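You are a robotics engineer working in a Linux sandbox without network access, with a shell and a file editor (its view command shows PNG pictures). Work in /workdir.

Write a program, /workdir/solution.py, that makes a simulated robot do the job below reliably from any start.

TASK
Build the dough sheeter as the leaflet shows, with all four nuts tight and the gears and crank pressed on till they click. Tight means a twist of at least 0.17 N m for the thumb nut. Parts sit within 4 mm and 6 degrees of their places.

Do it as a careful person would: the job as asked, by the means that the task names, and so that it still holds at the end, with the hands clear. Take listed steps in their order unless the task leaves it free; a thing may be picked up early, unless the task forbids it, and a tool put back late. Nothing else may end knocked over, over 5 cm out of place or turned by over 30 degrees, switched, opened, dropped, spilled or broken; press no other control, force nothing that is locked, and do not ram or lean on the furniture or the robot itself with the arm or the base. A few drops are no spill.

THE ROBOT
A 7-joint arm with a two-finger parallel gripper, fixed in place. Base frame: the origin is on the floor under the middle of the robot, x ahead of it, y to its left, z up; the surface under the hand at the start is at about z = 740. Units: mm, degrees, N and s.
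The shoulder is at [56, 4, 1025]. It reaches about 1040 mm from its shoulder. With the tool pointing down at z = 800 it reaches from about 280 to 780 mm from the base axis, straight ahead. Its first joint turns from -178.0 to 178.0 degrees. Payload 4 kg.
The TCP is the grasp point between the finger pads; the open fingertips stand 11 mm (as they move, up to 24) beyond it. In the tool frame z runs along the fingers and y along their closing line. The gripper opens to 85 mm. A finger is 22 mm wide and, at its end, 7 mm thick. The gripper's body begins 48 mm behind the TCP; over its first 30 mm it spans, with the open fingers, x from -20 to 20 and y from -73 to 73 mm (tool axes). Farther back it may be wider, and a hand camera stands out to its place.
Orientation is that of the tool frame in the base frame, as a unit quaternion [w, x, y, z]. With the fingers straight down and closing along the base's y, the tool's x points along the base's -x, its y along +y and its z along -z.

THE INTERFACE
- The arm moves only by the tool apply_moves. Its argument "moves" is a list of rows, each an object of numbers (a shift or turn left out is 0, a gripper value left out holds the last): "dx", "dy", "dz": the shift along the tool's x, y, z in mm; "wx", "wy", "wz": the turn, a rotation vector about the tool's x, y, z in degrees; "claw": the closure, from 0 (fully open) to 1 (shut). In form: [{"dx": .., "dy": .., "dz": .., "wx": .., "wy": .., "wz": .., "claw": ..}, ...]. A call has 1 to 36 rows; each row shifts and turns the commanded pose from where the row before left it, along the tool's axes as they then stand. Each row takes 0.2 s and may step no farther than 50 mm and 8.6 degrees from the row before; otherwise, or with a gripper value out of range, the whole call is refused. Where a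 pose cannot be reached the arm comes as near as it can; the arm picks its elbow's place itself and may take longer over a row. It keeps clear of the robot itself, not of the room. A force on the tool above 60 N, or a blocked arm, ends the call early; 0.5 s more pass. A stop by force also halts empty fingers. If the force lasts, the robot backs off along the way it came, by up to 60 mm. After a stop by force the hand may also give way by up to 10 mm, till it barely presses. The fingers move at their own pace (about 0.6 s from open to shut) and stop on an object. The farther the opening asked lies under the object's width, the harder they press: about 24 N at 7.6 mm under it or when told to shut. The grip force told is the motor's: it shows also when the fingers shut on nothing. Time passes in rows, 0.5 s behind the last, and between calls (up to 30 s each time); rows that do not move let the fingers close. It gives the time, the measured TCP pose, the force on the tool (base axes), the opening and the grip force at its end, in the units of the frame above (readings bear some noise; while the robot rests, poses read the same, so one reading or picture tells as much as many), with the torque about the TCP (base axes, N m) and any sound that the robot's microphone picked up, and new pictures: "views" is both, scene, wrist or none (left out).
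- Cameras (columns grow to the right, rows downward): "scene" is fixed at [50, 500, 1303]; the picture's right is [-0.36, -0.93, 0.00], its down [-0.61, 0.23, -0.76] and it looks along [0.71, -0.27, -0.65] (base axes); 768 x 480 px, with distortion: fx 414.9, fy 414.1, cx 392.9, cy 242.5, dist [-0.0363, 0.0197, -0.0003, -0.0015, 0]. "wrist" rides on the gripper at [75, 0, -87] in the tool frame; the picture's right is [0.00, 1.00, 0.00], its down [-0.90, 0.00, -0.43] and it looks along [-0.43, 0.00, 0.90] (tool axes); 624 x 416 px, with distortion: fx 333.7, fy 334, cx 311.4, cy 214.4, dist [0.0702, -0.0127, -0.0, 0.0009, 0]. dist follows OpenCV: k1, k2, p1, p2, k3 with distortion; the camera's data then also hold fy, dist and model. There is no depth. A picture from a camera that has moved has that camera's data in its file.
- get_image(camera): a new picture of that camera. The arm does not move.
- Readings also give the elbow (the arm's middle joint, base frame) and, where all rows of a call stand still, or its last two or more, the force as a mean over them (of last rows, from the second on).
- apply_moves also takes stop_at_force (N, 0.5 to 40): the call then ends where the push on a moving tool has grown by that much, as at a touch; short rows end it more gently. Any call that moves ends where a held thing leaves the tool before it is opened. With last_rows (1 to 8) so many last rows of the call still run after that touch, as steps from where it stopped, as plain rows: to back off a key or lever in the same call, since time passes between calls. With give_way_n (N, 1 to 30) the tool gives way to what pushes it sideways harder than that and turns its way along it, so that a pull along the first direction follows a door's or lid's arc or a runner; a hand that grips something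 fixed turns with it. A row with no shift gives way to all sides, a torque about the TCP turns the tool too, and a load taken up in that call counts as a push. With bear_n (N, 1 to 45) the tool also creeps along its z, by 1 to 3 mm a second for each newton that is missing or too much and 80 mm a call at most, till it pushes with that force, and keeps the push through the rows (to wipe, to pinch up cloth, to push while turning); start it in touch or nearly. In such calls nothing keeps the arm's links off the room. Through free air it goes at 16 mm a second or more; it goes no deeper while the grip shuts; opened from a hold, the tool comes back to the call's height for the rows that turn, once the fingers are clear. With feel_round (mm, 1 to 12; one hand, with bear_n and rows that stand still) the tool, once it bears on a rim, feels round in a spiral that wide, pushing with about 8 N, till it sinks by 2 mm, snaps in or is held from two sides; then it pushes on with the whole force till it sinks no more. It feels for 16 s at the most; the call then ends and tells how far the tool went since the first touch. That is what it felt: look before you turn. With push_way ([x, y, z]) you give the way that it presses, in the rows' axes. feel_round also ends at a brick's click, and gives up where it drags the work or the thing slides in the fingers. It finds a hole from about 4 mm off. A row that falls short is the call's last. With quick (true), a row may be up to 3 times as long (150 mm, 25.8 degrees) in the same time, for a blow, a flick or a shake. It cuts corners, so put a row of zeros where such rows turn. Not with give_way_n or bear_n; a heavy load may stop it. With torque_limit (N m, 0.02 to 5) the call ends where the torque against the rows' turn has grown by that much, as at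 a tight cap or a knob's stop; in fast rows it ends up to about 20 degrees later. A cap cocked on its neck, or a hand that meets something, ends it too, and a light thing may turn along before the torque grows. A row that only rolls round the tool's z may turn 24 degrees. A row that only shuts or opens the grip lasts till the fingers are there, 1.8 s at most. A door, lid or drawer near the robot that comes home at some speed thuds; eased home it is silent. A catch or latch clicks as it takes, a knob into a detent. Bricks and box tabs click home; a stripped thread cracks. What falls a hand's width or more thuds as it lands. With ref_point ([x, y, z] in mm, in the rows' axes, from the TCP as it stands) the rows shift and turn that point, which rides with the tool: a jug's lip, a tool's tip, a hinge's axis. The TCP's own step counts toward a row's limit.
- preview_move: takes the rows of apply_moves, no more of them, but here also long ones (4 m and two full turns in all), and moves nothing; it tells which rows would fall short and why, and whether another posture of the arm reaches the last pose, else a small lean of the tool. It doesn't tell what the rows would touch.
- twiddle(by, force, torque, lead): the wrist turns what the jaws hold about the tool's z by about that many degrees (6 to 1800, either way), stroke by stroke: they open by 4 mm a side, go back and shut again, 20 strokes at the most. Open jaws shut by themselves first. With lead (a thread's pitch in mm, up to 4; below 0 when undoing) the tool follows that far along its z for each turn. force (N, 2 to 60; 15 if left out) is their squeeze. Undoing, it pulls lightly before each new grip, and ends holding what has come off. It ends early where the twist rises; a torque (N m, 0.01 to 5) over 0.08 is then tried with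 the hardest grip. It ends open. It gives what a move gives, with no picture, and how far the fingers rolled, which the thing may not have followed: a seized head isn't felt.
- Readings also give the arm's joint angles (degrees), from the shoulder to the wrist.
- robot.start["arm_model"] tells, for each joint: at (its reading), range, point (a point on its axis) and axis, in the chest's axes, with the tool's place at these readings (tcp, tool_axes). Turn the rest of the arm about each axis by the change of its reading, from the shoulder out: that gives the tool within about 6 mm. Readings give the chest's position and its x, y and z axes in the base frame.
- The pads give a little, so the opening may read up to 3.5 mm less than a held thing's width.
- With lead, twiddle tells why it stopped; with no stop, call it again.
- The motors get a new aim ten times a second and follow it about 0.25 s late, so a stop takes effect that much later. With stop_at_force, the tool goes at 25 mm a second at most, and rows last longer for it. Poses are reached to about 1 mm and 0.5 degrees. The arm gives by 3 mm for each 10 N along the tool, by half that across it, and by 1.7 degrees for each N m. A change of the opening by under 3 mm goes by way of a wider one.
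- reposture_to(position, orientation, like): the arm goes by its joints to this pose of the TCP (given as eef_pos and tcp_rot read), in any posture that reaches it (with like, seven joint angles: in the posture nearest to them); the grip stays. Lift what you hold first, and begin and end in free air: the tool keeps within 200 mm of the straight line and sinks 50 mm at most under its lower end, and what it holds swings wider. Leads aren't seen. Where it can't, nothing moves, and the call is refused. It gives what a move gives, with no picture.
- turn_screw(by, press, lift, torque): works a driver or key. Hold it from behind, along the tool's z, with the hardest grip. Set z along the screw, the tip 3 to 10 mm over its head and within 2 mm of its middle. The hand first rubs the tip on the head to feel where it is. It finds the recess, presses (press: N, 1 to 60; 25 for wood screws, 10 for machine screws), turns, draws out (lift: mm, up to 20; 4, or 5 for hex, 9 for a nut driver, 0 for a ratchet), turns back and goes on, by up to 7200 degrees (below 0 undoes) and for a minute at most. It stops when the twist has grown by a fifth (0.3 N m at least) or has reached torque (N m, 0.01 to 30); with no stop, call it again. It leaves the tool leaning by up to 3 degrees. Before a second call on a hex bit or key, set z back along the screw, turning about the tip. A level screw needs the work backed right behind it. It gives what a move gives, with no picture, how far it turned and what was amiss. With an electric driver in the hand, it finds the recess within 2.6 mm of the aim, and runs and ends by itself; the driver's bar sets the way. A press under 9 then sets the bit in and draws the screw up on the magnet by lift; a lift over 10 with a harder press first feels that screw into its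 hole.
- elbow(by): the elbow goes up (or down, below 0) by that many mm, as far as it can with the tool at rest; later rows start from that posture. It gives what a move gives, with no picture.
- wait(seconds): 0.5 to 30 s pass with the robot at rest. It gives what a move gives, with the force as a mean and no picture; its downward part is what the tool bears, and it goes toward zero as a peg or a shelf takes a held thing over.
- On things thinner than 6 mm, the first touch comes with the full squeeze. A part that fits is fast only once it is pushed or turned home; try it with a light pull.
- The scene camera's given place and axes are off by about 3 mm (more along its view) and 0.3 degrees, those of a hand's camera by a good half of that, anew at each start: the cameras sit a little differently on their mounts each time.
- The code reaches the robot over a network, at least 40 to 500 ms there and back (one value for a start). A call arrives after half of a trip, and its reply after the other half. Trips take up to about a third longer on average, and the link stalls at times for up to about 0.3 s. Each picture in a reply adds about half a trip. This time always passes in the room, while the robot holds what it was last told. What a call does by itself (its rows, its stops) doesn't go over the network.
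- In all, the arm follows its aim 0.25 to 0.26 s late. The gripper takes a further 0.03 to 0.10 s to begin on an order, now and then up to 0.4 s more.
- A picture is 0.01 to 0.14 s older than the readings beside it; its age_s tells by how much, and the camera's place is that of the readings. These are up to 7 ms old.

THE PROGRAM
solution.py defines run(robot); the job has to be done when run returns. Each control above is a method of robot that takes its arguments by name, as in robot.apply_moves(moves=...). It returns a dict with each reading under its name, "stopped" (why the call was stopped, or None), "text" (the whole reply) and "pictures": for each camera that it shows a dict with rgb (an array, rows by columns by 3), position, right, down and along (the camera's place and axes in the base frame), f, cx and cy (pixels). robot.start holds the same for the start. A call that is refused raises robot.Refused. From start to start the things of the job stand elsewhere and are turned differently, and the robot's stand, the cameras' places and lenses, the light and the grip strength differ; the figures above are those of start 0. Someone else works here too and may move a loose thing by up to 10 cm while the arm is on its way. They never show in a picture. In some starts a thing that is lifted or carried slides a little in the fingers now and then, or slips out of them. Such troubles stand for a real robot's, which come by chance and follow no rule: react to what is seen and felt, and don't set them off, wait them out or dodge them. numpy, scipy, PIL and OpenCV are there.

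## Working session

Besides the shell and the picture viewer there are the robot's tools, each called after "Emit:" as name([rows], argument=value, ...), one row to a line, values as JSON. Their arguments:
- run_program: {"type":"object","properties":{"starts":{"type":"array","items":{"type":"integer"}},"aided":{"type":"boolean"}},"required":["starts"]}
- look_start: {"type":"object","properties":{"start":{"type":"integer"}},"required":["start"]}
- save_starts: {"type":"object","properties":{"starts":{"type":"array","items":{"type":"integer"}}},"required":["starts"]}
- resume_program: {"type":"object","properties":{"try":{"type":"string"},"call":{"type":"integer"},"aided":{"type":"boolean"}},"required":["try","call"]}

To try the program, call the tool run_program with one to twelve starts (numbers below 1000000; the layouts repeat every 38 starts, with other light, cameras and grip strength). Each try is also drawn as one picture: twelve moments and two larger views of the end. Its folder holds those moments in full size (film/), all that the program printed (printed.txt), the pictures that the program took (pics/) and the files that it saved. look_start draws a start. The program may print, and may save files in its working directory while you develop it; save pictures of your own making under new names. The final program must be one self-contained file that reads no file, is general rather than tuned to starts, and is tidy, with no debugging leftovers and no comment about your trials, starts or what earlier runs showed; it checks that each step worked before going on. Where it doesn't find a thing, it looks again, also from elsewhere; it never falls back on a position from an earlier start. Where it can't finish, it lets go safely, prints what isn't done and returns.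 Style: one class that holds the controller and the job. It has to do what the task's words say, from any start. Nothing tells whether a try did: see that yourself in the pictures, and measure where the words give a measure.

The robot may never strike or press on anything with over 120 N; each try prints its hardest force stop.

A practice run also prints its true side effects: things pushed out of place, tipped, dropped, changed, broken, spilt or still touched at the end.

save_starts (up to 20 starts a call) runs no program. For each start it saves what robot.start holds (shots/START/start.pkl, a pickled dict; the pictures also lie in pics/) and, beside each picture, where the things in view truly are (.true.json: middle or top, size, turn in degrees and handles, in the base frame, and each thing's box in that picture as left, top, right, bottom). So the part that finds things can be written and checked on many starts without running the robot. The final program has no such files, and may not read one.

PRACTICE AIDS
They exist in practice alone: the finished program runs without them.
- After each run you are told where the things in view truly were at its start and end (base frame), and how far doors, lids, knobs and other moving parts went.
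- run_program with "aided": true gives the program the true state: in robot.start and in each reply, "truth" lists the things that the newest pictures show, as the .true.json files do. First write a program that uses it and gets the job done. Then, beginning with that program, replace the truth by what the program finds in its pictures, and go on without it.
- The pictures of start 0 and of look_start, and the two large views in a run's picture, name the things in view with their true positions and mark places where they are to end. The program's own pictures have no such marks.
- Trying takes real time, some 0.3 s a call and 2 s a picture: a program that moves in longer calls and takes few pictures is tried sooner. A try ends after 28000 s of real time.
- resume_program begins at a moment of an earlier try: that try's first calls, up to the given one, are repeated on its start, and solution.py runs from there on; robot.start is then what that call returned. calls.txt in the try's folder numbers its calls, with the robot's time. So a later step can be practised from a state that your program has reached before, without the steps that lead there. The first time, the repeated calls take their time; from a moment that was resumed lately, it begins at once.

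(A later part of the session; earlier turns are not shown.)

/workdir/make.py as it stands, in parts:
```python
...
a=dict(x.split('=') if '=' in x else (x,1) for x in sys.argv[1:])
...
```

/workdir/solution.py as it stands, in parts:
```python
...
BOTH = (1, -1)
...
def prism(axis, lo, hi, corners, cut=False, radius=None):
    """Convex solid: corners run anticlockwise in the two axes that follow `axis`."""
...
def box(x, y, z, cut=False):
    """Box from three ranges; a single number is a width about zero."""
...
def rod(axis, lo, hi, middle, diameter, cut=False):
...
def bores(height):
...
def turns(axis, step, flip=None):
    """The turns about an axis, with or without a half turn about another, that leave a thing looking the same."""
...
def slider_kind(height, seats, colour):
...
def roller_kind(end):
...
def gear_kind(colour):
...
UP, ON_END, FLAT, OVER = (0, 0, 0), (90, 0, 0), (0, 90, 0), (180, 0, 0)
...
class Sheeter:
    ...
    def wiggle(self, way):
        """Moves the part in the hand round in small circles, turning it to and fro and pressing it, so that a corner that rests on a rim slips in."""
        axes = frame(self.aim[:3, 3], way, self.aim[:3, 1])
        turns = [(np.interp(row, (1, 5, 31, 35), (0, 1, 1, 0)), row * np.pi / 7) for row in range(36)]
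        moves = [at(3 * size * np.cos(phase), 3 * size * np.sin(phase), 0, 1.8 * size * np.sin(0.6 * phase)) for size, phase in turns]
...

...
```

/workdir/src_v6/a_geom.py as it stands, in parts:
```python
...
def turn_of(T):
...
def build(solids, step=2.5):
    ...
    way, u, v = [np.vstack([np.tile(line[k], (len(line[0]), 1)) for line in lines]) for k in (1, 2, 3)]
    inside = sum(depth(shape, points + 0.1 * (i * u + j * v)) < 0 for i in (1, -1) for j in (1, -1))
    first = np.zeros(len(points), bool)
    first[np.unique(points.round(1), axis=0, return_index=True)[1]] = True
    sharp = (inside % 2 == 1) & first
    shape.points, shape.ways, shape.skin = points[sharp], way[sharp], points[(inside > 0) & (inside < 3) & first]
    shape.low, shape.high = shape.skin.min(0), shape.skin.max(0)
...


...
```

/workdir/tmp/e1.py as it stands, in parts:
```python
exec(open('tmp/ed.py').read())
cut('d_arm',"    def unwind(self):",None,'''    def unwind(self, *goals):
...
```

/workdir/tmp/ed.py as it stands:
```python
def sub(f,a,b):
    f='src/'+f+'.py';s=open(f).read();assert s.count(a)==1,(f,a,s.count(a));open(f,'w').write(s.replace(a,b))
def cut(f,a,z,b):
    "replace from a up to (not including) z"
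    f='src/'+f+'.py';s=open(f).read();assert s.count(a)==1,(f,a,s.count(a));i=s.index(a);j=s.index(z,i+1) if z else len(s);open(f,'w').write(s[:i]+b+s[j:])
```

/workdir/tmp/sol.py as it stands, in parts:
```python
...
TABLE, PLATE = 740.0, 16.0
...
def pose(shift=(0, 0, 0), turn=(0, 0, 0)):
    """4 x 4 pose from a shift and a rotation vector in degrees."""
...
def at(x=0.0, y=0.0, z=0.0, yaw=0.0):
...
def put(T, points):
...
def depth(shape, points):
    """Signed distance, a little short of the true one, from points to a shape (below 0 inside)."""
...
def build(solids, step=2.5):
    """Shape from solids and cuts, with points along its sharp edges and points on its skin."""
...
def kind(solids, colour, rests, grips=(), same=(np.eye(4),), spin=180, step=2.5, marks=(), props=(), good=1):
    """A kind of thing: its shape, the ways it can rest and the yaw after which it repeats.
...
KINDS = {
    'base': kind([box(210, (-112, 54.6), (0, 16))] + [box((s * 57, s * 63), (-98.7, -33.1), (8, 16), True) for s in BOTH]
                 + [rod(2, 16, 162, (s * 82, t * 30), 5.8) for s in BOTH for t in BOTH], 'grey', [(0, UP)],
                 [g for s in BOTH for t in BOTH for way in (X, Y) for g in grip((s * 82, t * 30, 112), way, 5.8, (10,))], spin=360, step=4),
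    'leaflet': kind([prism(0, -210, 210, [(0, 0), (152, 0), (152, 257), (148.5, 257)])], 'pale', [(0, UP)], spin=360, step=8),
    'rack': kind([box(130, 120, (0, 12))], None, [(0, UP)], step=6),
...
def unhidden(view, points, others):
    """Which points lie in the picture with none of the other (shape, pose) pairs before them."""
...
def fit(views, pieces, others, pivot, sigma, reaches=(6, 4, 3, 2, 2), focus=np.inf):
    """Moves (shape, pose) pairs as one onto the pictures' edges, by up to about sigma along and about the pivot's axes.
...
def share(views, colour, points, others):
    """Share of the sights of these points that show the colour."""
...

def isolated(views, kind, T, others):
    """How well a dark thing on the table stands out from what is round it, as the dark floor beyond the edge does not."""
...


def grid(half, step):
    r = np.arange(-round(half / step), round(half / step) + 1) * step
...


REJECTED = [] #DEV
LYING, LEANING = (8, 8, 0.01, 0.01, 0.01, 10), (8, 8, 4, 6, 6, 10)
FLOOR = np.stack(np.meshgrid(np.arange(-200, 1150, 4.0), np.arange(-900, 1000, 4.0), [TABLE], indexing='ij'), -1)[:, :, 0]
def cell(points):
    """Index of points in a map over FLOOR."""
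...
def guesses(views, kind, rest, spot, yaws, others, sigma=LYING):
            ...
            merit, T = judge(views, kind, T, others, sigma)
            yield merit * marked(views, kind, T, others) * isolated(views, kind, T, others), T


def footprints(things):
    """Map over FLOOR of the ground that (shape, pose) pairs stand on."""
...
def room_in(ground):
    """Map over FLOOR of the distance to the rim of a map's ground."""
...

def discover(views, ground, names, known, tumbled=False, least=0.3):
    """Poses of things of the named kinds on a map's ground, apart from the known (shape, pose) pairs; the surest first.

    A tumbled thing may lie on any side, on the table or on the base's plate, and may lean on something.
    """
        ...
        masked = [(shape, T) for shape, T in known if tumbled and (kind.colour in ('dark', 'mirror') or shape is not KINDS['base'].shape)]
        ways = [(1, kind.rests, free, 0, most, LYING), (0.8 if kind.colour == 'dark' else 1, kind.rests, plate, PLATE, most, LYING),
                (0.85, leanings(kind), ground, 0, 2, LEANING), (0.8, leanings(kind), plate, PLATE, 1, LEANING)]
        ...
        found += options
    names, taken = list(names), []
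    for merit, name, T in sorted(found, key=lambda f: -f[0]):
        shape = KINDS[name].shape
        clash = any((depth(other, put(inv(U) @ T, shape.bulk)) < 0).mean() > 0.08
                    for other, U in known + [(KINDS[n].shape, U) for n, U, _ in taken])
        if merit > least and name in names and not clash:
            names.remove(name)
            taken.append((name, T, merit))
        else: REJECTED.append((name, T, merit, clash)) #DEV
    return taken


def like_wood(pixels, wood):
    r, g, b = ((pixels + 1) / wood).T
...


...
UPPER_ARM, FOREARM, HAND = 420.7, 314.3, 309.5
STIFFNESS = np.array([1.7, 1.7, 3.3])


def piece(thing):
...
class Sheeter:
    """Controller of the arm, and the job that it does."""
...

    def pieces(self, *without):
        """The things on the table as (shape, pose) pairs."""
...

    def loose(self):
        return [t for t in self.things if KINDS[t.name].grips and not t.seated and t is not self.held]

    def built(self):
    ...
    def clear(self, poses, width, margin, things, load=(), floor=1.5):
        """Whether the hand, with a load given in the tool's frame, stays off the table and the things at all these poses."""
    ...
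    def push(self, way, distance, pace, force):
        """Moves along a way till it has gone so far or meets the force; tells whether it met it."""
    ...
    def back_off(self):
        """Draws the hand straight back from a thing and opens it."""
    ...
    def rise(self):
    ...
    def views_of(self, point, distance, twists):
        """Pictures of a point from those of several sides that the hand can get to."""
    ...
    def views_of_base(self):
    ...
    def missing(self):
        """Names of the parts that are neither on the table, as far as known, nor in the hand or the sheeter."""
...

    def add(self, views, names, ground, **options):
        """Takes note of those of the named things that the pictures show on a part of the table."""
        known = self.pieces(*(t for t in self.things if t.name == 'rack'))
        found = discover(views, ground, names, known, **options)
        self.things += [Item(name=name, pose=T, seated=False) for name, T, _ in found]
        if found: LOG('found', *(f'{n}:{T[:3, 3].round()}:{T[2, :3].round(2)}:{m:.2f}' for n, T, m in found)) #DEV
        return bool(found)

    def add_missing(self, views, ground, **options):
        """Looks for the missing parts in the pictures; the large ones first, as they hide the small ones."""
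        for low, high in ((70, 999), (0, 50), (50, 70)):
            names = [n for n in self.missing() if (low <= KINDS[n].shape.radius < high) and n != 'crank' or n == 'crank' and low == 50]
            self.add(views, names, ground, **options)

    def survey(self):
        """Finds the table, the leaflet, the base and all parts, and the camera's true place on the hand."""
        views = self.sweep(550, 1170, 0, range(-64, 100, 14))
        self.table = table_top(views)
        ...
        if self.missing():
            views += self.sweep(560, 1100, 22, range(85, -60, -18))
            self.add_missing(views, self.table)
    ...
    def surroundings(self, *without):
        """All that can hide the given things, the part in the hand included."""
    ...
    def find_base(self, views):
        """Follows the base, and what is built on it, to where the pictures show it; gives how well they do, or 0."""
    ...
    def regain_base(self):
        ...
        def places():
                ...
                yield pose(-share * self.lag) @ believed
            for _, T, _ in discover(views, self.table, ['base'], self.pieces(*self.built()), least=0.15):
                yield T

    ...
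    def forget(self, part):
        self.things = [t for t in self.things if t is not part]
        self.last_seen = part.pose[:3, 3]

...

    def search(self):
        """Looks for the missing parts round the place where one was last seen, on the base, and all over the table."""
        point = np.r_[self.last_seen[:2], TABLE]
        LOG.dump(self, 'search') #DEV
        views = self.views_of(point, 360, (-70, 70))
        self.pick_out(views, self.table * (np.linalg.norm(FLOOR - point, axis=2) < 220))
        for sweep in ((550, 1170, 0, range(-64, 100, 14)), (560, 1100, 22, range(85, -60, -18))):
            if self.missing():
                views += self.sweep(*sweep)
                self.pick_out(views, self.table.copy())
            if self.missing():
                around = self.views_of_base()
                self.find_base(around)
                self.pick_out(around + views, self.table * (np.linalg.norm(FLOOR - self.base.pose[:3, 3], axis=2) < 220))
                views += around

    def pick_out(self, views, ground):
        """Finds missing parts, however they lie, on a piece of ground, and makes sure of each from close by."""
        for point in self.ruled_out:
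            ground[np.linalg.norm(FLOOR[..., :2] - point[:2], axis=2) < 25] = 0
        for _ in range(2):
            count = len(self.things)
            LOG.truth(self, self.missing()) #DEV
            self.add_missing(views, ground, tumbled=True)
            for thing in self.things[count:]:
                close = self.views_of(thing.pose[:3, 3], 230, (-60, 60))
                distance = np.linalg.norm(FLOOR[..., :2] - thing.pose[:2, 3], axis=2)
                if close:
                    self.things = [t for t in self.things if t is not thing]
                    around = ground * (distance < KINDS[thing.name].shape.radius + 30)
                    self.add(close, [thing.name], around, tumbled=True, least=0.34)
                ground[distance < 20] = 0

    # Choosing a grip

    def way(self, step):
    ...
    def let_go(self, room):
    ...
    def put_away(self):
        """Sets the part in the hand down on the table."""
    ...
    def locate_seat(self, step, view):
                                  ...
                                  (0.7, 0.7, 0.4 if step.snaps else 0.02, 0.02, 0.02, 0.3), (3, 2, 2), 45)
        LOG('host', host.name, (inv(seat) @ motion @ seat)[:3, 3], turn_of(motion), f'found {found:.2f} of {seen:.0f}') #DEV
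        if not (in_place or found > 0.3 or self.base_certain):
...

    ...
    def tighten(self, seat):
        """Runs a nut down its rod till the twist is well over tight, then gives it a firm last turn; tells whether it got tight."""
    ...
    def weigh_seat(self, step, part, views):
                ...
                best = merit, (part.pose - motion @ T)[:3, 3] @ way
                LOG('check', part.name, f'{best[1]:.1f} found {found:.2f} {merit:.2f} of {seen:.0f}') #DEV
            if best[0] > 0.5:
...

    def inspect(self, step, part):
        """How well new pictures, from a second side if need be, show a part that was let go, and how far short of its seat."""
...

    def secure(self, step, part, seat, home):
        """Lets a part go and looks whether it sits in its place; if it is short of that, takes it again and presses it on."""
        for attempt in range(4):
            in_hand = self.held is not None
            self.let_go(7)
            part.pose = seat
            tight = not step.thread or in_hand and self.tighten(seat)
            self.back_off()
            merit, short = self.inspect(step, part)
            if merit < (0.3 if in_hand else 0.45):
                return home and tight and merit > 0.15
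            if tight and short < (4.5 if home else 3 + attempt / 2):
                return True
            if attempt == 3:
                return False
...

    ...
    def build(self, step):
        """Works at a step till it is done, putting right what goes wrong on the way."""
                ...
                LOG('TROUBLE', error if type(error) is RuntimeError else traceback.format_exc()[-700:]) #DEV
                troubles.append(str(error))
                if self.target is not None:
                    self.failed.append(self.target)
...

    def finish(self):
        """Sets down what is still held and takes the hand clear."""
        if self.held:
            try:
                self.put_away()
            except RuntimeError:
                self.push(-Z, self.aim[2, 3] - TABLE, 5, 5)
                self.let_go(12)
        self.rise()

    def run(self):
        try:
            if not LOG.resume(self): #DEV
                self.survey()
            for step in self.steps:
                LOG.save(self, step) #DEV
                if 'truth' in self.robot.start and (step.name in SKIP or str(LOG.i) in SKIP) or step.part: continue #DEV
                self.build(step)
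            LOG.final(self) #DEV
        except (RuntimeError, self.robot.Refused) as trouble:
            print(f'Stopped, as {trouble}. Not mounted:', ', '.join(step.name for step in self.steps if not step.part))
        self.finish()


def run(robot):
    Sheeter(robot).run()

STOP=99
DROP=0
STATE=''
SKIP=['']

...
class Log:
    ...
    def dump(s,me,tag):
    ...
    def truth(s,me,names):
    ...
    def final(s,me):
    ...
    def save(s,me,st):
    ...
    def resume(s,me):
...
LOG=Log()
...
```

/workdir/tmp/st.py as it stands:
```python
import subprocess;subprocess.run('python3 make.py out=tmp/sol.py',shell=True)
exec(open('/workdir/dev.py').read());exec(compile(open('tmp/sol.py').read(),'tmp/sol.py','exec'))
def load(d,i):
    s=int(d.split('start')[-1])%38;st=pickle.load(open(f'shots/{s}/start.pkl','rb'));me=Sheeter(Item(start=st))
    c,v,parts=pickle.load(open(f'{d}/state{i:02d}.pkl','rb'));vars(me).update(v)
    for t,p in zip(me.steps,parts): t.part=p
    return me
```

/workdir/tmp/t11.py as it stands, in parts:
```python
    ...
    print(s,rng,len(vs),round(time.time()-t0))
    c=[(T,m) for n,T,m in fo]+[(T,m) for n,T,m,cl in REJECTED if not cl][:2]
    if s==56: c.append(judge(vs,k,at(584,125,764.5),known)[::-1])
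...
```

View /workdir/tmp/a.png

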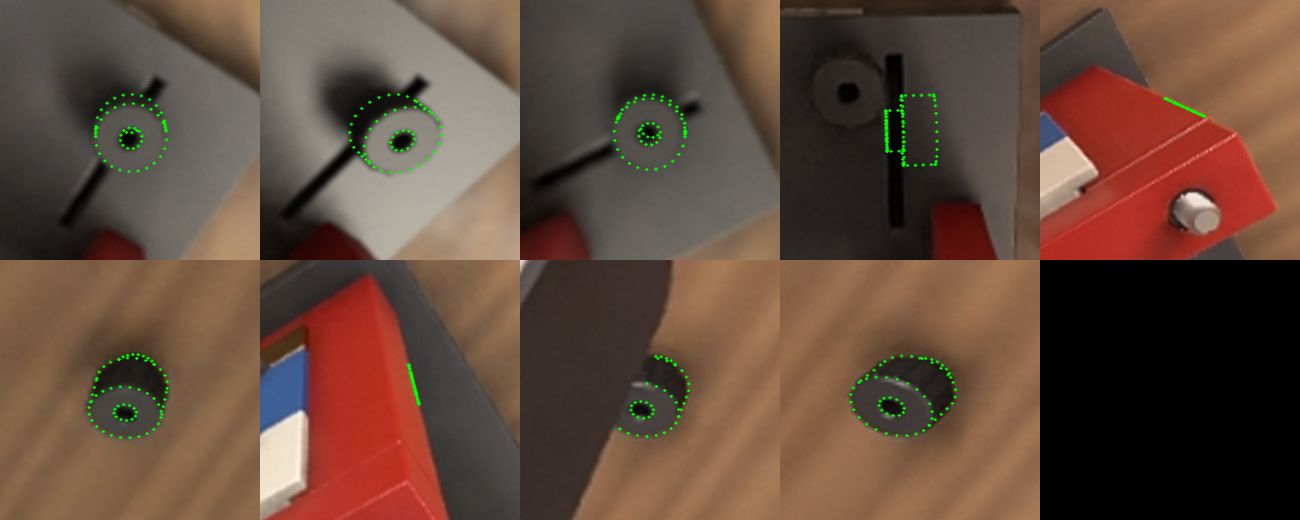

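```bash
cd /workdir && export OMP_NUM_THREADS=1 && cat > tmp/e2.py <<'EOF'
exec(open('tmp/ed.py').read())
cut('c_see',"def isolated(","def grid(",'''def distinct(views, kind, T, others):
    """How far a sighting can be trusted: a dark thing must stand out from the table round it, or be in plain sight on the dark plate."""
    if kind.colour != 'dark':
        return 1
    if put(T, kind.shape.skin)[:, 2].min() > TABLE + 5:
        return min(1, np.mean([unhidden(v, put(T, kind.shape.bulk), v.hand + others) for v in views]) * len(views) / 2.2)
    ring = np.array([put(at(*T[:2, 3], TABLE + 1, yaw), (kind.shape.radius + 6) * X) for yaw in range(0, 360, 20)])
    return min(1, (1 - share(views, 'dark', ring, others + [(kind.shape, T)])) / 0.8) ** 2


''')
sub('c_see',"isolated(views, kind, T, others), T","distinct(views, kind, T, others), T")
sub('c_see',"(0.8 if kind.colour == 'dark' else 1, kind.rests, plate","(1, kind.rests, plate")
cut('c_see',"    names, taken = list(names), []","def like_wood",'''    names, taken = list(names), []
    for merit, name, T in sorted(found, key=lambda f: -f[0]):
        new = KINDS[name].shape, T
        if merit > least and name in names and not any(overlap(new, (KINDS[n].shape, U)) for n, U, _ in taken):
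            if all(tumbled and merit > 0.5 and gone(views, other) for other in known if overlap(new, other)):
                names.remove(name)
                taken.append((name, T, merit))
                continue #DEV
        REJECTED.append((name, T, merit, any(overlap(new, other) for other in known))) #DEV
    return taken


''')
sub('c_see',"def discover(",'''def overlap(one, other):
    """Whether two (shape, pose) pairs claim the same room."""
    return (depth(other[0], put(inv(other[1]) @ one[1], one[0].bulk)) < 0).mean() > 0.08


def gone(views, thing):
    """Whether the pictures show that a (shape, pose) pair is no longer there."""
    return fit(views, [thing], [], thing[1], (1, 1, 0.01, 0.01, 0.01, 1), (2, 2))[1] < 0.2


def discover(''')
sub('c_see',"on the table or on the base's plate, and may lean on something.","on the table or on the base's plate, may lean on something and may have pushed it aside.")
cut('e_look',"    def add(self","    def survey",'''    def add(self, views, names, ground, **options):
        """Takes note of those of the named things that the pictures show on a part of the table, and gives them."""
        known = self.pieces(*(t for t in self.things if t.name == 'rack'))
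        found = [Item(name=name, pose=T, seated=False, merit=merit) for name, T, merit in discover(views, ground, names, known, **options)]
        pushed = [t for t in self.loose() if any(overlap(piece(new), piece(t)) for new in found)]
        self.things = self.others(*pushed) + found
        if found: LOG('found', *(f'{t.name}:{t.pose[:3, 3].round()}:{t.pose[2, :3].round(2)}:{t.merit:.2f}' for t in found), 'pushed', [t.name for t in pushed]) #DEV
        return found

    def add_missing(self, views, ground, **options):
        """Looks for the missing parts in the pictures, and gives those found; the large ones first, as they hide the small ones."""
        def rank(name):
            radius = KINDS[name].shape.radius
            return 2 if name == 'crank' or 50 <= radius < 70 else int(radius < 50)
        return [t for turn in range(3) for t in self.add(views, [n for n in self.missing() if rank(n) == turn], ground, **options)]

''')
cut('e_look',"    def search(self",None,'''    def search(self):
        """Looks for the missing parts round the place where one was last seen, on the base, and all over the table."""
        point = np.r_[self.last_seen[:2], TABLE]
        LOG.dump(self, 'search') #DEV
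        views = self.views_of(point, 360, (-70, 70))
        self.pick_out(views, self.round_about(point, 220))
        for sweep in (STEEP_SWEEP, FLAT_SWEEP):
            if self.missing():
                views += self.sweep(*sweep)
                self.pick_out(views, self.table.copy())
            if self.missing():
                around = self.views_of_base()
                self.find_base(around)
                views += around
                self.pick_out(views, self.round_about(self.base.pose[:3, 3], 220))

    def round_about(self, point, radius):
        """Map over FLOOR of the table within a radius of a point."""
        return self.table * (np.linalg.norm(FLOOR[..., :2] - point[:2], axis=2) < radius)

    def pick_out(self, views, ground):
        """Finds missing parts, however they lie, on a piece of ground, and makes sure of each from close by."""
        for point in self.ruled_out:
            ground *= 1 - self.round_about(point, 25)
        for _ in range(2):
            LOG.truth(self, self.missing()) #DEV
            for thing in self.add_missing(views, ground, tumbled=True):
                point = thing.pose[:3, 3]
                on_plate = footprints([piece(self.base)])[cell(point)]
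                close = self.views_of(point, 230, (-135, -45, 45, 135) if on_plate else (-60, 60))
                if close:
                    self.things = self.others(thing)
                    self.add(close, [thing.name], self.round_about(point, KINDS[thing.name].shape.radius + 30), tumbled=True, least=0.34)
                ground *= 1 - self.round_about(point, 20)
''')
sub('e_look',"self.sweep(550, 1170, 0, range(-64, 100, 14))","self.sweep(*STEEP_SWEEP)")
sub('e_look',"self.sweep(560, 1100, 22, range(85, -60, -18))","self.sweep(*FLAT_SWEEP)")
sub('e_look',"self.things = [t for t in self.things if t is not part]","self.things = self.others(part)")
sub('d_arm',"STIFFNESS = np.array([1.7, 1.7, 3.3])\n","STIFFNESS = np.array([1.7, 1.7, 3.3])\nSTEEP_SWEEP, FLAT_SWEEP = (550, 1170, 0, range(-64, 100, 14)), (560, 1100, 22, range(85, -60, -18))\n")
cut('d_arm',"    def pieces(self","    def loose",'''    def others(self, *without):
        return [t for t in self.things if all(t is not other for other in without)]

    def pieces(self, *without):
        """The things on the table as (shape, pose) pairs."""
        return [piece(t) for t in self.others(self.held, *without)]

''')
EOF
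python3 tmp/e2.py && python3 -c "
exec(open('dev.py').read())
print({k:round(v.shape.radius) for k,v in KINDS.items()})" && python3 tmp/t9.py | cut -c1-100; python3 tmp/t11.py
```

```text
{'base': 156, 'leaflet': 257, 'rack': 89, 'cheek': 74, 'bronze bearing': 25, 'gap block': 31, 'top bearing': 28, 'white roller': 106, 'steel roller': 114, 'cap bar': 44, 'thumb nut': 15, 'white gear': 26, 'black gear': 26, 'crank': 52, 'feed bridge': 82}
(159, 161) [(array([ 541., -100.,  760.]), -46, np.float64(0.68))] [(array([ 541., -100.,  760.]), 1
134 0.7 [ 541. -100.  760.] 0.67
-46 0.72 [ 541. -100.  760.] 0.94
(193, 195) [(array([540., -99., 760.]), -46, np.float64(0.58))] [(array([540., -99., 760.]), -46, np
134 0.64 [540. -99. 760.] 0.67
-46 0.67 [540. -99. 760.] 0.97
(221, 223) [(array([541., -99., 760.]), -46, np.float64(0.58))] [(array([541., -99., 760.]), -46, np
134 0.65 [541. -99. 760.] 0.67
-46 0.67 [541. -99. 760.] 0.97
56 (551, 555) 2 11
   [585. 124. 765.] [0. 0. 1.] m 0.40 found 0.44 seen 102 of 102
   [507. 203. 767.] [-0.7 -0.   0.7] m 0.40 found 0.43 seen 125 of 125
   [241. 112. 752.] [-0.5  0.5  0.7] m 0.35 found 0.51 seen 28 of 28
   [585. 124. 765.] [0. 0. 1.] m 0.44 found 0.44 seen 102 of 102
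56 (555, 559) 2 10
   [248.  58. 750.] [-0.7  0.   0.8] m 0.38 found 0.44 seen 57 of 57
   [248.  58. 750.] [0.  0.7 0.8] m 0.38 found 0.44 seen 57 of 57
   [248.  62. 750.] [-0.  -0.7  0.8] m 0.37 found 0.45 seen 51 of 51
   [585. 124. 765.] [0. 0. 1.] m 0.48 found 0.52 seen 56 of 56
56 (559, 587) 14 24
   [585. 123. 765.] [-0. -0.  1.] m 0.48 found 0.46 seen 270 of 278
   [585. 123. 765.] [-0. -0.  1.] m 0.48 found 0.46 seen 270 of 278
   [499.  32. 768.] [-1. -0.  0.] m 0.40 found 0.32 seen 153 of 356
   [585. 124. 765.] [ 0. -0.  1.] m 0.47 found 0.47 seen 271 of 279
57 (576, 580) 2 8
   [638. 189. 768.] [-1. -0.  0.] m 0.31 found 0.35 seen 97 of 118
   [616. 210. 768.] [-1. -0.  0.] m 0.27 found 0.59 seen 63 of 112
   [631. 210. 768.] [-1.  0. -0.] m 0.27 found 0.31 seen 97 of 118
57 (580, 584) 2 7
   [617. 217. 768.] [-1. -0.  0.] m 0.36 found 0.40 seen 104 of 112
   [596. 227. 765.] [0. 0. 1.] m 0.34 found 0.46 seen 80 of 100
   [596. 227. 765.] [0. 0. 1.] m 0.34 found 0.46 seen 80 of 100
60 (306, 310) 2 0
   [576. 332. 749.] [0. 0. 1.] m 0.77 found 0.77 seen 56 of 56
   [577. 330. 751.] [-0.7 -0.   0.7] m 0.60 found 0.60 seen 57 of 57
   [577. 332. 752.] [-1.  0.  0.] m 0.51 found 0.51 seen 50 of 50
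60 (322, 326) 2 8
   [616.  49. 768.] [-1. -0.  0.] m 0.28 found 0.32 seen 94 of 112
   [615.  92. 768.] [-1. -0. -0.] m 0.27 found 0.31 seen 96 of 114
66 (448, 452) 2 1
   [562. 307. 749.] [0. 0. 1.] m 0.75 found 0.75 seen 36 of 36
   [562. 306. 751.] [-0.7  0.   0.7] m 0.61 found 0.62 seen 44 of 44
   [562. 308. 752.] [-1. -0.  0.] m 0.53 found 0.53 seen 34 of 34
66 (457, 461) 2 1
   [563. 306. 749.] [0. 0. 1.] m 0.71 found 0.71 seen 47 of 47
   [562. 306. 751.] [-0.7  0.   0.7] m 0.51 found 0.52 seen 47 of 47
   [561. 307. 752.] [-1. -0.  0.] m 0.46 found 0.46 seen 47 of 47
```

```bash
cd /workdir && export OMP_NUM_THREADS=1 && cat > tmp/e3.py <<'EOF'
exec(open('tmp/ed.py').read())
cut('c_see',"def distinct(","    ring = ",'''def distinct(views, kind, T, others):
    """How far a sighting can be trusted.

    A dark thing has to stand out from the table round it; on the dark plate it has to be in sight more than once, and it tends to lie low.
    """
    if kind.colour != 'dark':
        return 1
    if put(T, kind.shape.skin)[:, 2].min() > TABLE + 5:
        sights = sum(unhidden(v, put(T, kind.shape.bulk), v.hand + others).mean() for v in views)
        return min(1, sights / 2.1) * (1 if T[2, 3] < TABLE + PLATE + 10 else 0.72)
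''')
sub('e_look',"[Item(name=name, pose=T, seated=False, merit=merit) for name, T, merit in discover(views, ground, names, known, **options)]","[Item(name=name, pose=T, seated=False) for name, T in discover(views, ground, names, known, **options)]")
sub('e_look',"        if found: LOG('found', *(f'{t.name}:{t.pose[:3, 3].round()}:{t.pose[2, :3].round(2)}:{t.merit:.2f}' for t in found), 'pushed', [t.name for t in pushed]) #DEV","        if found: LOG('found', *(f'{t.name}:{t.pose[:3, 3].round()}:{t.pose[2, :3].round(2)}:{MERITS[t.pose.tobytes()]:.2f}' for t in found), 'pushed', [t.name for t in pushed]) #DEV")
sub('e_look',"for _, T, _ in discover(","for _, T in discover(")
sub('c_see',"for n, U, _ in taken","for n, U in taken")
sub('c_see',"taken.append((name, T, merit))\n","taken.append((name, T))\n                MERITS[T.tobytes()] = merit #DEV\n")
sub('c_see',"REJECTED = [] #DEV","REJECTED = []; MERITS = {} #DEV")
cut('f_job',"    def secure(","            if attempt == 3:",'''    def secure(self, step, part, seat, home):
        """Lets a part go and looks whether it sits in its place; if it is short of that, or fell there, takes it again and presses it on."""
        for attempt in range(4):
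            in_hand = self.held is not None
            self.let_go(7)
            part.pose = seat
            felt = in_hand and self.tighten(seat) if step.thread else in_hand or home or self.grasp.short
            self.back_off()
            merit, short = self.inspect(step, part)
            if merit < (0.3 if in_hand else 0.45):
                return home and felt and merit > 0.15
            if felt and short < (4.5 if home else 3 + attempt / 2):
                return True
''')
sub('f_job',"""                troubles.append(str(error))
""","""                print(f'Trouble with the {step.name}: {error}.')
                troubles.append(str(error))
""")
cut('f_job',"    def finish(",None,'''    def finish(self):
        """Sets down what is still held and takes the hand clear."""
        with suppress(RuntimeError, ValueError, self.robot.Refused):
            if self.held:
                self.put_away()
        with suppress(RuntimeError, self.robot.Refused):
            if self.held:
                self.push(-Z, self.aim[2, 3] - TABLE, 5, 5)
                self.let_go(12)
        with suppress(RuntimeError, self.robot.Refused):
            self.rise()

    def run(self):
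        try:
            if not LOG.resume(self): #DEV
                self.survey()
            for step in self.steps:
                LOG.save(self, step) #DEV
                if 'truth' in self.robot.start and (step.name in SKIP or str(LOG.i) in SKIP) or step.part: continue #DEV
                self.build(step)
            LOG.final(self) #DEV
            print('The sheeter is built.')
        except Exception as trouble:
            LOG(traceback.format_exc()) #DEV
            print(f'Stopped: {trouble}. Not mounted:', ', '.join(step.name for step in self.steps if not step.part))
        self.finish()


def run(robot):
    Sheeter(robot).run()
''')
EOF
python3 tmp/e3.py && sed -i 's/c=\[(T,m) for n,T,m in fo\]/c=[(T,MERITS[T.tobytes()]) for n,T in fo]/' tmp/t11.py && python3 tmp/t11.py | head -24; python3 make.py final out=tmp/final.py; wc tmp/final.py; awk 'length>150' tmp/final.py | wc -l; grep -n "LOG\|DEV\|REJECT\|MERITS" tmp/final.py; grep -n "seen = fit\|usual = fit\|, found, _ = " tmp/final.py | cut -c1-120
```

```text
56 (551, 555) 2 11
   [585. 124. 765.] [0. 0. 1.] m 0.42 found 0.44 seen 102 of 102
   [241. 112. 752.] [-0.5  0.5  0.7] m 0.35 found 0.51 seen 28 of 28
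   [240. 124. 751.] [-0.7 -0.   0.7] m 0.34 found 0.35 seen 6 of 6
   [585. 124. 765.] [0. 0. 1.] m 0.44 found 0.44 seen 102 of 102
56 (555, 559) 2 10
   [248.  58. 750.] [-0.7  0.   0.8] m 0.38 found 0.44 seen 57 of 57
   [248.  58. 750.] [0.  0.7 0.8] m 0.38 found 0.44 seen 57 of 57
   [248.  62. 750.] [-0.  -0.7  0.8] m 0.37 found 0.45 seen 51 of 51
   [585. 124. 765.] [0. 0. 1.] m 0.48 found 0.52 seen 56 of 56
56 (559, 587) 14 23
   [585. 123. 765.] [-0. -0.  1.] m 0.48 found 0.46 seen 270 of 278
   [585. 123. 765.] [-0. -0.  1.] m 0.48 found 0.46 seen 270 of 278
   [499.  32. 768.] [-1. -0.  0.] m 0.30 found 0.32 seen 153 of 356
   [585. 124. 765.] [ 0. -0.  1.] m 0.47 found 0.47 seen 271 of 279
57 (576, 580) 2 7
   [596. 227. 764.] [0. 0. 1.] m 0.23 found 0.49 seen 53 of 102
   [596. 227. 764.] [0. 0. 1.] m 0.23 found 0.49 seen 53 of 102
57 (580, 584) 2 7
   [596. 227. 765.] [0. 0. 1.] m 0.35 found 0.46 seen 80 of 100
   [596. 227. 765.] [0. 0. 1.] m 0.35 found 0.46 seen 80 of 100
   [617. 217. 768.] [-1. -0.  0.] m 0.27 found 0.40 seen 104 of 112
60 (306, 310) 2 0
   [576. 332. 749.] [0. 0. 1.] m 0.77 found 0.77 seen 56 of 56
 1827 12639 96571 tmp/final.py
2
608:    motion, found, _ = fit(views, [(kind.shape, T)], others, pose(T[:3, 3]), sigma)
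1178:            motion, found, seen = fit(views, [piece(t) for t in self.built()], self.surroundings(*self.built()), se
1582:        motion, found, usual = fit([view], [(shape, T)], others, pivot, (1, 0.5, 0.15, 0.1 + sag, 0.15, 0.3), (5, 3
1586:            motion, found, seen = fit([view], [(shape, guess)], others, pivot, (3, 0.5, 3, 0.3 + sag, 3, 0.5), (10,
1602:        motion, found, seen = fit([view], [piece(host)], self.surroundings(host), pose(mouth),
1689:            motion, found, seen = fit(views, [(kind.shape, T)], others, T, np.r_[0.5 + 1.5 * abs(way @ T[:3, :3]), 
1696:            motion, found, _ = fit(views, [(kind.shape, part.pose)], others, part.pose, (1, 1, 4, 3, 3, 1), (12, 9,
```

```bash
cd /workdir && export OMP_NUM_THREADS=1 && cat > tmp/e4.py <<'EOF'
exec(open('tmp/ed.py').read())
import re
def rn(f,a,b):
    p=f'src/{f}.py';s=open(p).read();s,n=re.subn(r'(?<![\w.])'+a+r'\(',b+'(',s);open(p,'w').write(s);print(f,a,n)
for f in('a_geom','b_parts'): rn(f,'build','make_shape')
rn('b_parts','step','make_step');rn('b_parts','kind','make_kind');rn('b_parts','grip','grips_at');rn('c_see','share','showing')
s=open('src/a_geom.py').read();s=s.replace('inside = sum(','filled = sum(').replace('(inside % 2','(filled % 2').replace('(inside > 0) & (inside < 3)','(filled > 0) & (filled < 3)');open('src/a_geom.py','w').write(s)
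sub('f_job',"motion, found, seen = fit([view], [piece(host)], self.surroundings(host), pose(mouth),\n                                  (0.7","motion, found, _ = fit([view], [piece(host)], self.surroundings(host), pose(mouth),\n                               (0.7")
sub('f_job',"turn_of(motion), f'found {found:.2f} of {seen:.0f}')","turn_of(motion), f'found {found:.2f} of {_:.0f}')")
sub('f_job',"motion, found, seen = fit(views, [(kind.shape, T)], others, T, np.r_","motion, found, _ = fit(views, [(kind.shape, T)], others, T, np.r_")
sub('f_job',"{merit:.2f} of {seen:.0f}')","{merit:.2f} of {_:.0f}')")
sub('e_look',"        for point in self.ruled_out:\n","        ground = ground * (room_in(self.table) > 14)\n        for point in self.ruled_out:\n")
sub('e_look',"self.pick_out(views, self.table.copy())","self.pick_out(views, self.table)")
EOF
python3 tmp/e4.py; python3 make.py final out=tmp/final.py; sed -n 14,26p tmp/final.py; awk 'length>148{print NR": "length}' tmp/final.py; sed -n '/^def make_kind/,/^WRIST/p' src/b_parts.py | tail -n +14 | head -95
cat > tmp/unused.py <<'EOF'
import ast,sys,re
src=open(sys.argv[1]).read();t=ast.parse(src)
for f in ast.walk(t):
    if isinstance(f,ast.FunctionDef):
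        st={n.id for n in ast.walk(f) if isinstance(n,ast.Name) and isinstance(n.ctx,ast.Store)}|{a.arg for a in f.args.args}
        ld={n.id for n in ast.walk(f) if isinstance(n,ast.Name) and isinstance(n.ctx,ast.Load)}
        if st-ld-{'_','self'}: print(f.name,st-ld-{'_','self'})
        if len(re.findall(r'\b'+f.name+r'\b',src))<2: print('unused def',f.name)
for n in t.body:
    if isinstance(n,ast.Assign):
        for m in ast.walk(n.targets[0]):
            if isinstance(m,ast.Name) and len(re.findall(r'\b'+m.id+r'\b',src))<2: print('unused',m.id)
import builtins
defs={n.id for n in ast.walk(t) if isinstance(n,ast.Name) and isinstance(n.ctx,ast.Store)}|{n.name for n in ast.walk(t) if isinstance(n,(ast.FunctionDef,ast.ClassDef,ast.ExceptHandler))}|{n.arg for n in ast.walk(t) if isinstance(n,ast.arg)}|{(a.asname or a.name) for n in ast.walk(t) if isinstance(n,(ast.Import,ast.ImportFrom)) for a in n.names}|set(dir(builtins))
print('undefined',{n.id for n in ast.walk(t) if isinstance(n,ast.Name)}-defs)
EOF
python3 tmp/unused.py tmp/final.py
```

```text
a_geom build 1
b_parts build 3
b_parts step 13
b_parts kind 12
b_parts grip 23
c_see share 4
from scipy.ndimage import maximum_filter1d
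from scipy.spatial.transform import Rotation

TABLE, PLATE = 740.0, 16.0
TIGHT = 0.17  # N m
X, Y, Z = np.eye(3)
BOTH = (1, -1)


def unit(v):
    v = np.asarray(v, float)
    return v / np.linalg.norm(v, axis=-1, keepdims=True)

307: 166
320: 154
324: 165
1659: 150

def slider_kind(height, seats, colour):
    grips = (grips_at((0, 0, height / 2 - 5), X, 25.8, (9, 6, 3)) + grips_at((0, 0, 0), X, 25.8, (7, 3, 0, -3), 3, rough=True)
             + grips_at((0, 0, 0), Y, 39.7, (7, 3, 0, -3), 3, rough=True))
    rests = [(height / 2, UP), (12.9, FLAT), (19.85, ON_END)] + [(height / 2, OVER)] * (len(seats) == 1)
    return make_kind(slider(height, seats), colour, rests, grips, turns(Z, 180, X if len(seats) == 2 else None), step=2)


def roller_kind(end):
    grips = [g for x in (0, -20, 20) for g in grips_at((x, 0, 0), Y, 40, (10, 6), abs(x) / 4)]
    return make_kind(roller(end), 'pale', [(26, UP), (20, UP)], grips, turns(X, 10), 360, 4, [(107, False), (123, end < 123)], good=2)


def gear_kind(colour):
    grips = [g for x in (6, 3) for g in grips_at((x, 0, 0), Y, 48.6, (12, 9, 5, 2), 2 - x / 3)]
    return make_kind(gear(), colour, [(24.3, UP), (7.5, FLAT)], grips, turns(X, 30, Z))


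UP, ON_END, FLAT, OVER = (0, 0, 0), (90, 0, 0), (0, 90, 0), (180, 0, 0)
KINDS = {
    'base': make_kind([box(210, (-112, 54.6), (0, 16))] + [box((s * 57, s * 63), (-98.7, -33.1), (8, 16), True) for s in BOTH]
                 + [rod(2, 16, 162, (s * 82, t * 30), 5.8) for s in BOTH for t in BOTH], 'grey', [(0, UP)],
                 [g for s in BOTH for t in BOTH for way in (X, Y) for g in grips_at((s * 82, t * 30, 112), way, 5.8, (10,))], spin=360, step=4),
    'leaflet': make_kind([prism(0, -210, 210, [(0, 0), (152, 0), (152, 257), (148.5, 257)])], 'pale', [(0, UP)], spin=360, step=8),
    'rack': make_kind([box(130, 120, (0, 12))], None, [(0, UP)], step=6),
    'cheek': make_kind([box(17.5, (s * 15.2, s * 42.7), 120) for s in BOTH] + [box(17.5, 30.4, (-60, -38))] + bores(120), 'red',
                  [(60, UP), (9, FLAT), (43, ON_END), (60, OVER)],
                  [g for s in BOTH for g in grips_at((0, s * 29, 50), Y, 27.7, (14, 7)) + grips_at((0, s * 29, 50), X, 17.7, (14, 7), 2)
                   + grips_at((0, s * 29, 0), Y, 27.7, (6, 2, -1), 4, rough=True) + grips_at((0, s * 29, 0), X, 17.7, (9, 3), 4, rough=True)],
                  turns(Z, 180), step=3),
    'bronze bearing': slider_kind(20, [1], 'gold'),
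    'gap block': slider_kind(43, BOTH, 'blue'),
    'top bearing': slider_kind(34, [-1], 'pale'),
    'white roller': roller_kind(114),
    'steel roller': roller_kind(130),
    'cap bar': make_kind([box(17.7, 85.7, 16)] + bores(16), 'red', [(8, UP), (9, FLAT)],
                    grips_at((0, 0, 0), X, 17.7, (5.5, 2, -1)) + grips_at((0, 0, 0), Z, 16, (-4,), 0, (90, 270), True)
                    + [g for y in (0, -30, 30) for way, width in ((X, 17.7), (Z, 16)) for g in grips_at((0, y, 0), way, width, (4, -2), 3 + abs(y) / 15, rough=True)],
                    turns(Z, 180, X), props=[(17, (0, 38, 0))]),
    'thumb nut': make_kind([rod(2, -3, 8, (0, 0), 24), rod(2, -8.5, -3, (0, 0), 14), rod(2, -8.5, 8, (0, 0), 7.4, True)], 'dark',
                      [(8.5, UP), (12.2, FLAT), (11, (0, 47.7, 0)), (8.5, OVER)],
                      grips_at((0, 0, 2), Y, 24.4, (7, 3, 0, -2)) + grips_at((0, 0, -3), Y, 24.4, (3.3,), 3, rough=True), turns(Z, 15), 0),
    'white gear': gear_kind('pale'),
    'black gear': gear_kind('dark'),
    'crank': make_kind([rod(0, -7.5, 7.5, (0, 0), 20), rod(0, 7.5, 14.7, (0, 0), 17), box((8.5, 14.7), (0, 61.5), 13),
                   rod(0, 18, 56.3, (58, 0), 22), rod(0, 15.5, 58.8, (58, 0), 16), rod(0, -7.5, 7.5, (0, 0), 9, True)],
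                  'pale', [(10.3, UP), (10.3, OVER), (10.2, (-27, -85.9, 0))],
                  [g for way in (put(pose(turn=roll * X), Y) for roll in range(0, 180, 15))
                   for g in grips_at((29, 58, 0), way, 22, (7, 3), 0, (-30, -15, 0, 15, 30, 150, 165, 180, 195, 210))
                   + grips_at((40, 58, 0), way, 22, (0,), 3, (45, 135, 225, 315), True)]
                  + grips_at((11.6, 29, 0), X, 6.2, (6, 2), 3, rough=True) + grips_at((0, 0, 0), Y, 20, (6, 2), 5, rough=True), spin=360, step=2, good=2),
    'feed bridge': make_kind([box((s * 58.1, s * 61.9), 63.6, 90) for s in BOTH] + [box(116.2, 63.6, (23, 26))], 'mirror',
                        [(45, UP), (31.8, ON_END), (45, OVER), (61.9, FLAT)],
                        [g for s in BOTH for y in (0, -8, 8) for g in grips_at((s * 60, y, 39), X, 3.8, (7.5, 3), abs(y) / 8)]
                        + [g for s in BOTH for g in grips_at((s * 60, 0, 0), X, 3.8, (0,), 3, rough=True) + grips_at((s * 52, 0, 25), Y, 63.6, (8,), 3, rough=True)],
                        turns(Z, 180), step=4),
}
KINDS['crank'].shape.bulk = KINDS['crank'].shape.bulk[KINDS['crank'].shape.bulk[:, 0] < 15]


def make_step(name, seat, travel, host='base', way=-Z, spins=(np.eye(4),), lean=30, short=0, gap=16, thread=0):
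    """A part's seat in the sheeter's frame, and how far and which way it goes there from where it first meets its host.

    The tool may lean by so many degrees there and may have to let go so many mm short of the seat. The part is
    lined up a gap before its host, and is screwed along the last mm of its way if there is a thread.
    """
    return Item(name=name, seat=at(*seat) @ at(z=0.6), travel=travel, host=host, way=way, spins=spins, lean=lean, short=short,
                gap=gap, thread=thread, snaps=way[0] != 0, part=None)


def leaflet_steps():
    sides = (-82, 82)
    return [*(make_step('cheek', (x, 0, 76), 146) for x in sides),
            *(make_step('bronze bearing', (x, 0, 48), 98, 'cheek', short=28) for x in sides),
            make_step('white roller', (0, 0, 58.3), 22, 'bronze bearing'),
            *(make_step('gap block', (x, 0, 79.5), 78, 'cheek') for x in sides),
            make_step('steel roller', (0, 0, 101.3), 22, 'gap block'),
            *(make_step('top bearing', (x, 0, 118), 35, 'cheek') for x in sides),
            *(make_step('cap bar', (x, 0, 144), 26) for x in sides),
            *(make_step('thumb nut', (x, y, 160.5), 10, spins=turns(Z, 30), lean=1, thread=5.7) for x in sides for y in (-30, 30)),
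            make_step('white gear', (106, 0, 58.3), 15.5, 'white roller', -X, [pose(turn=a * X) for a in (0, -30, 30)], 50, gap=26),
            make_step('black gear', (106, 0, 101.3), 31.5, 'steel roller', -X, [pose(turn=a * X) for a in (-15, 15, -45, 45)], 50, gap=12),
            make_step('crank', (121.5, 0, 101.3), 16, 'steel roller', -X, turns(X, 15), 40, gap=12),
            make_step('feed bridge', (0, -65.9, 53), 8)]


@lru_cache(None)
def fingers(width):
    """Shape of the fingers and their links in the tool's frame."""
    h, tip, knuckle = width / 2, fingertip(width), 62 + width * 0.16
    link = np.float32([(h + 1, tip - 37), (8, -60), (30, -95), (knuckle, -90), (knuckle, -62), (h + 30, tip - 48), (h + 14, tip - 36)])
    return make_shape([solid for s in BOTH for solid in (
        box(22, (s * h, s * (h + 7)), (tip - 37, tip)), box(22, (s * (h + 7), s * (h + 13.5)), (tip - 38, tip - 5)),
        prism(0, -18, 18, cv2.convexHull(link * np.float32((s, 1)))[:, 0]))], 4)

unused def __init__
undefined set()
```

```bash
cd /workdir && export OMP_NUM_THREADS=1 && cp tmp/final.py tmp/final0.py && cat > tmp/e5.py <<'EOF'
exec(open('tmp/ed.py').read())
cut('b_parts',"KINDS = {","KINDS['crank'].shape.bulk =",'''KINDS = {
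    'base': make_kind(
        [box(210, (-112, 54.6), (0, 16))] + [box((s * 57, s * 63), (-98.7, -33.1), (8, 16), True) for s in BOTH]
        + [rod(2, 16, 162, (s * 82, t * 30), 5.8) for s in BOTH for t in BOTH], 'grey', [(0, UP)],
        [g for s in BOTH for t in BOTH for way in (X, Y) for g in grips_at((s * 82, t * 30, 112), way, 5.8, (10,))], spin=360, step=4),
    'leaflet': make_kind([prism(0, -210, 210, [(0, 0), (152, 0), (152, 257), (148.5, 257)])], 'pale', [(0, UP)], spin=360, step=8),
    'rack': make_kind([box(130, 120, (0, 12))], None, [(0, UP)], step=6),
    'cheek': make_kind(
        [box(17.5, (s * 15.2, s * 42.7), 120) for s in BOTH] + [box(17.5, 30.4, (-60, -38))] + bores(120), 'red',
        [(60, UP), (9, FLAT), (43, ON_END), (60, OVER)],
        [g for s in BOTH for g in grips_at((0, s * 29, 50), Y, 27.7, (14, 7)) + grips_at((0, s * 29, 50), X, 17.7, (14, 7), 2)
         + grips_at((0, s * 29, 0), Y, 27.7, (6, 2, -1), 4, rough=True) + grips_at((0, s * 29, 0), X, 17.7, (9, 3), 4, rough=True)],
        turns(Z, 180), step=3),
    'bronze bearing': slider_kind(20, [1], 'gold'),
    'gap block': slider_kind(43, BOTH, 'blue'),
    'top bearing': slider_kind(34, [-1], 'pale'),
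    'white roller': roller_kind(114),
    'steel roller': roller_kind(130),
    'cap bar': make_kind(
        [box(17.7, 85.7, 16)] + bores(16), 'red', [(8, UP), (9, FLAT)],
        grips_at((0, 0, 0), X, 17.7, (5.5, 2, -1)) + grips_at((0, 0, 0), Z, 16, (-4,), 0, (90, 270), True)
        + [g for y in (0, -30, 30) for way, width in ((X, 17.7), (Z, 16))
           for g in grips_at((0, y, 0), way, width, (4, -2), 3 + abs(y) / 15, rough=True)],
        turns(Z, 180, X), props=[(17, (0, 38, 0))]),
    'thumb nut': make_kind(
        [rod(2, -3, 8, (0, 0), 24), rod(2, -8.5, -3, (0, 0), 14), rod(2, -8.5, 8, (0, 0), 7.4, True)], 'dark',
        [(8.5, UP), (12.2, FLAT), (11, (0, 47.7, 0)), (8.5, OVER)],
        grips_at((0, 0, 2), Y, 24.4, (7, 3, 0, -2)) + grips_at((0, 0, -3), Y, 24.4, (3.3,), 3, rough=True), turns(Z, 15), 0),
    'white gear': gear_kind('pale'),
    'black gear': gear_kind('dark'),
    'crank': make_kind(
        [rod(0, -7.5, 7.5, (0, 0), 20), rod(0, 7.5, 14.7, (0, 0), 17), box((8.5, 14.7), (0, 61.5), 13),
         rod(0, 18, 56.3, (58, 0), 22), rod(0, 15.5, 58.8, (58, 0), 16), rod(0, -7.5, 7.5, (0, 0), 9, True)],
        'pale', [(10.3, UP), (10.3, OVER), (10.2, (-27, -85.9, 0))],
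        [g for way in (put(pose(turn=roll * X), Y) for roll in range(0, 180, 15))
         for g in grips_at((29, 58, 0), way, 22, (7, 3), 0, (-30, -15, 0, 15, 30, 150, 165, 180, 195, 210))
         + grips_at((40, 58, 0), way, 22, (0,), 3, (45, 135, 225, 315), True)]
        + grips_at((11.6, 29, 0), X, 6.2, (6, 2), 3, rough=True) + grips_at((0, 0, 0), Y, 20, (6, 2), 5, rough=True),
        spin=360, step=2, good=2),
    'feed bridge': make_kind(
        [box((s * 58.1, s * 61.9), 63.6, 90) for s in BOTH] + [box(116.2, 63.6, (23, 26))], 'mirror',
        [(45, UP), (31.8, ON_END), (45, OVER), (61.9, FLAT)],
        [g for s in BOTH for y in (0, -8, 8) for g in grips_at((s * 60, y, 39), X, 3.8, (7.5, 3), abs(y) / 8)]
        + [g for s in BOTH for g in grips_at((s * 60, 0, 0), X, 3.8, (0,), 3, rough=True)
           + grips_at((s * 52, 0, 25), Y, 63.6, (8,), 3, rough=True)],
        turns(Z, 180), step=4),
}
# Only the crank's metal shows its colour, not the wooden handle.
''')
sub('f_job','"""Moves the part in the hand round in small circles, turning it to and fro and pressing it, so that a corner that rests on a rim slips in."""','"""Presses the part in the hand while circling and turning it a little, so that a corner that rests on a rim slips in."""')
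EOF
python3 tmp/e5.py; python3 make.py final; python3 -c "
import ast,re
f=lambda p:re.sub(r'Constant\(value=.{1}(Moves|Presses) the part in the hand[^)]*\)','',ast.dump(ast.parse(open(p).read())))
print(f('solution.py')==f('tmp/final0.py'))"; python3 tmp/unused.py solution.py; python3 -c "import time;t=time.time();import solution;print(time.time()-t)"; cp solution.py tmp/final_a.py; rm -rf src_v7; cp -r src src_v7
```

```text
True
unused def __init__
undefined set()
0.7493908405303955
```

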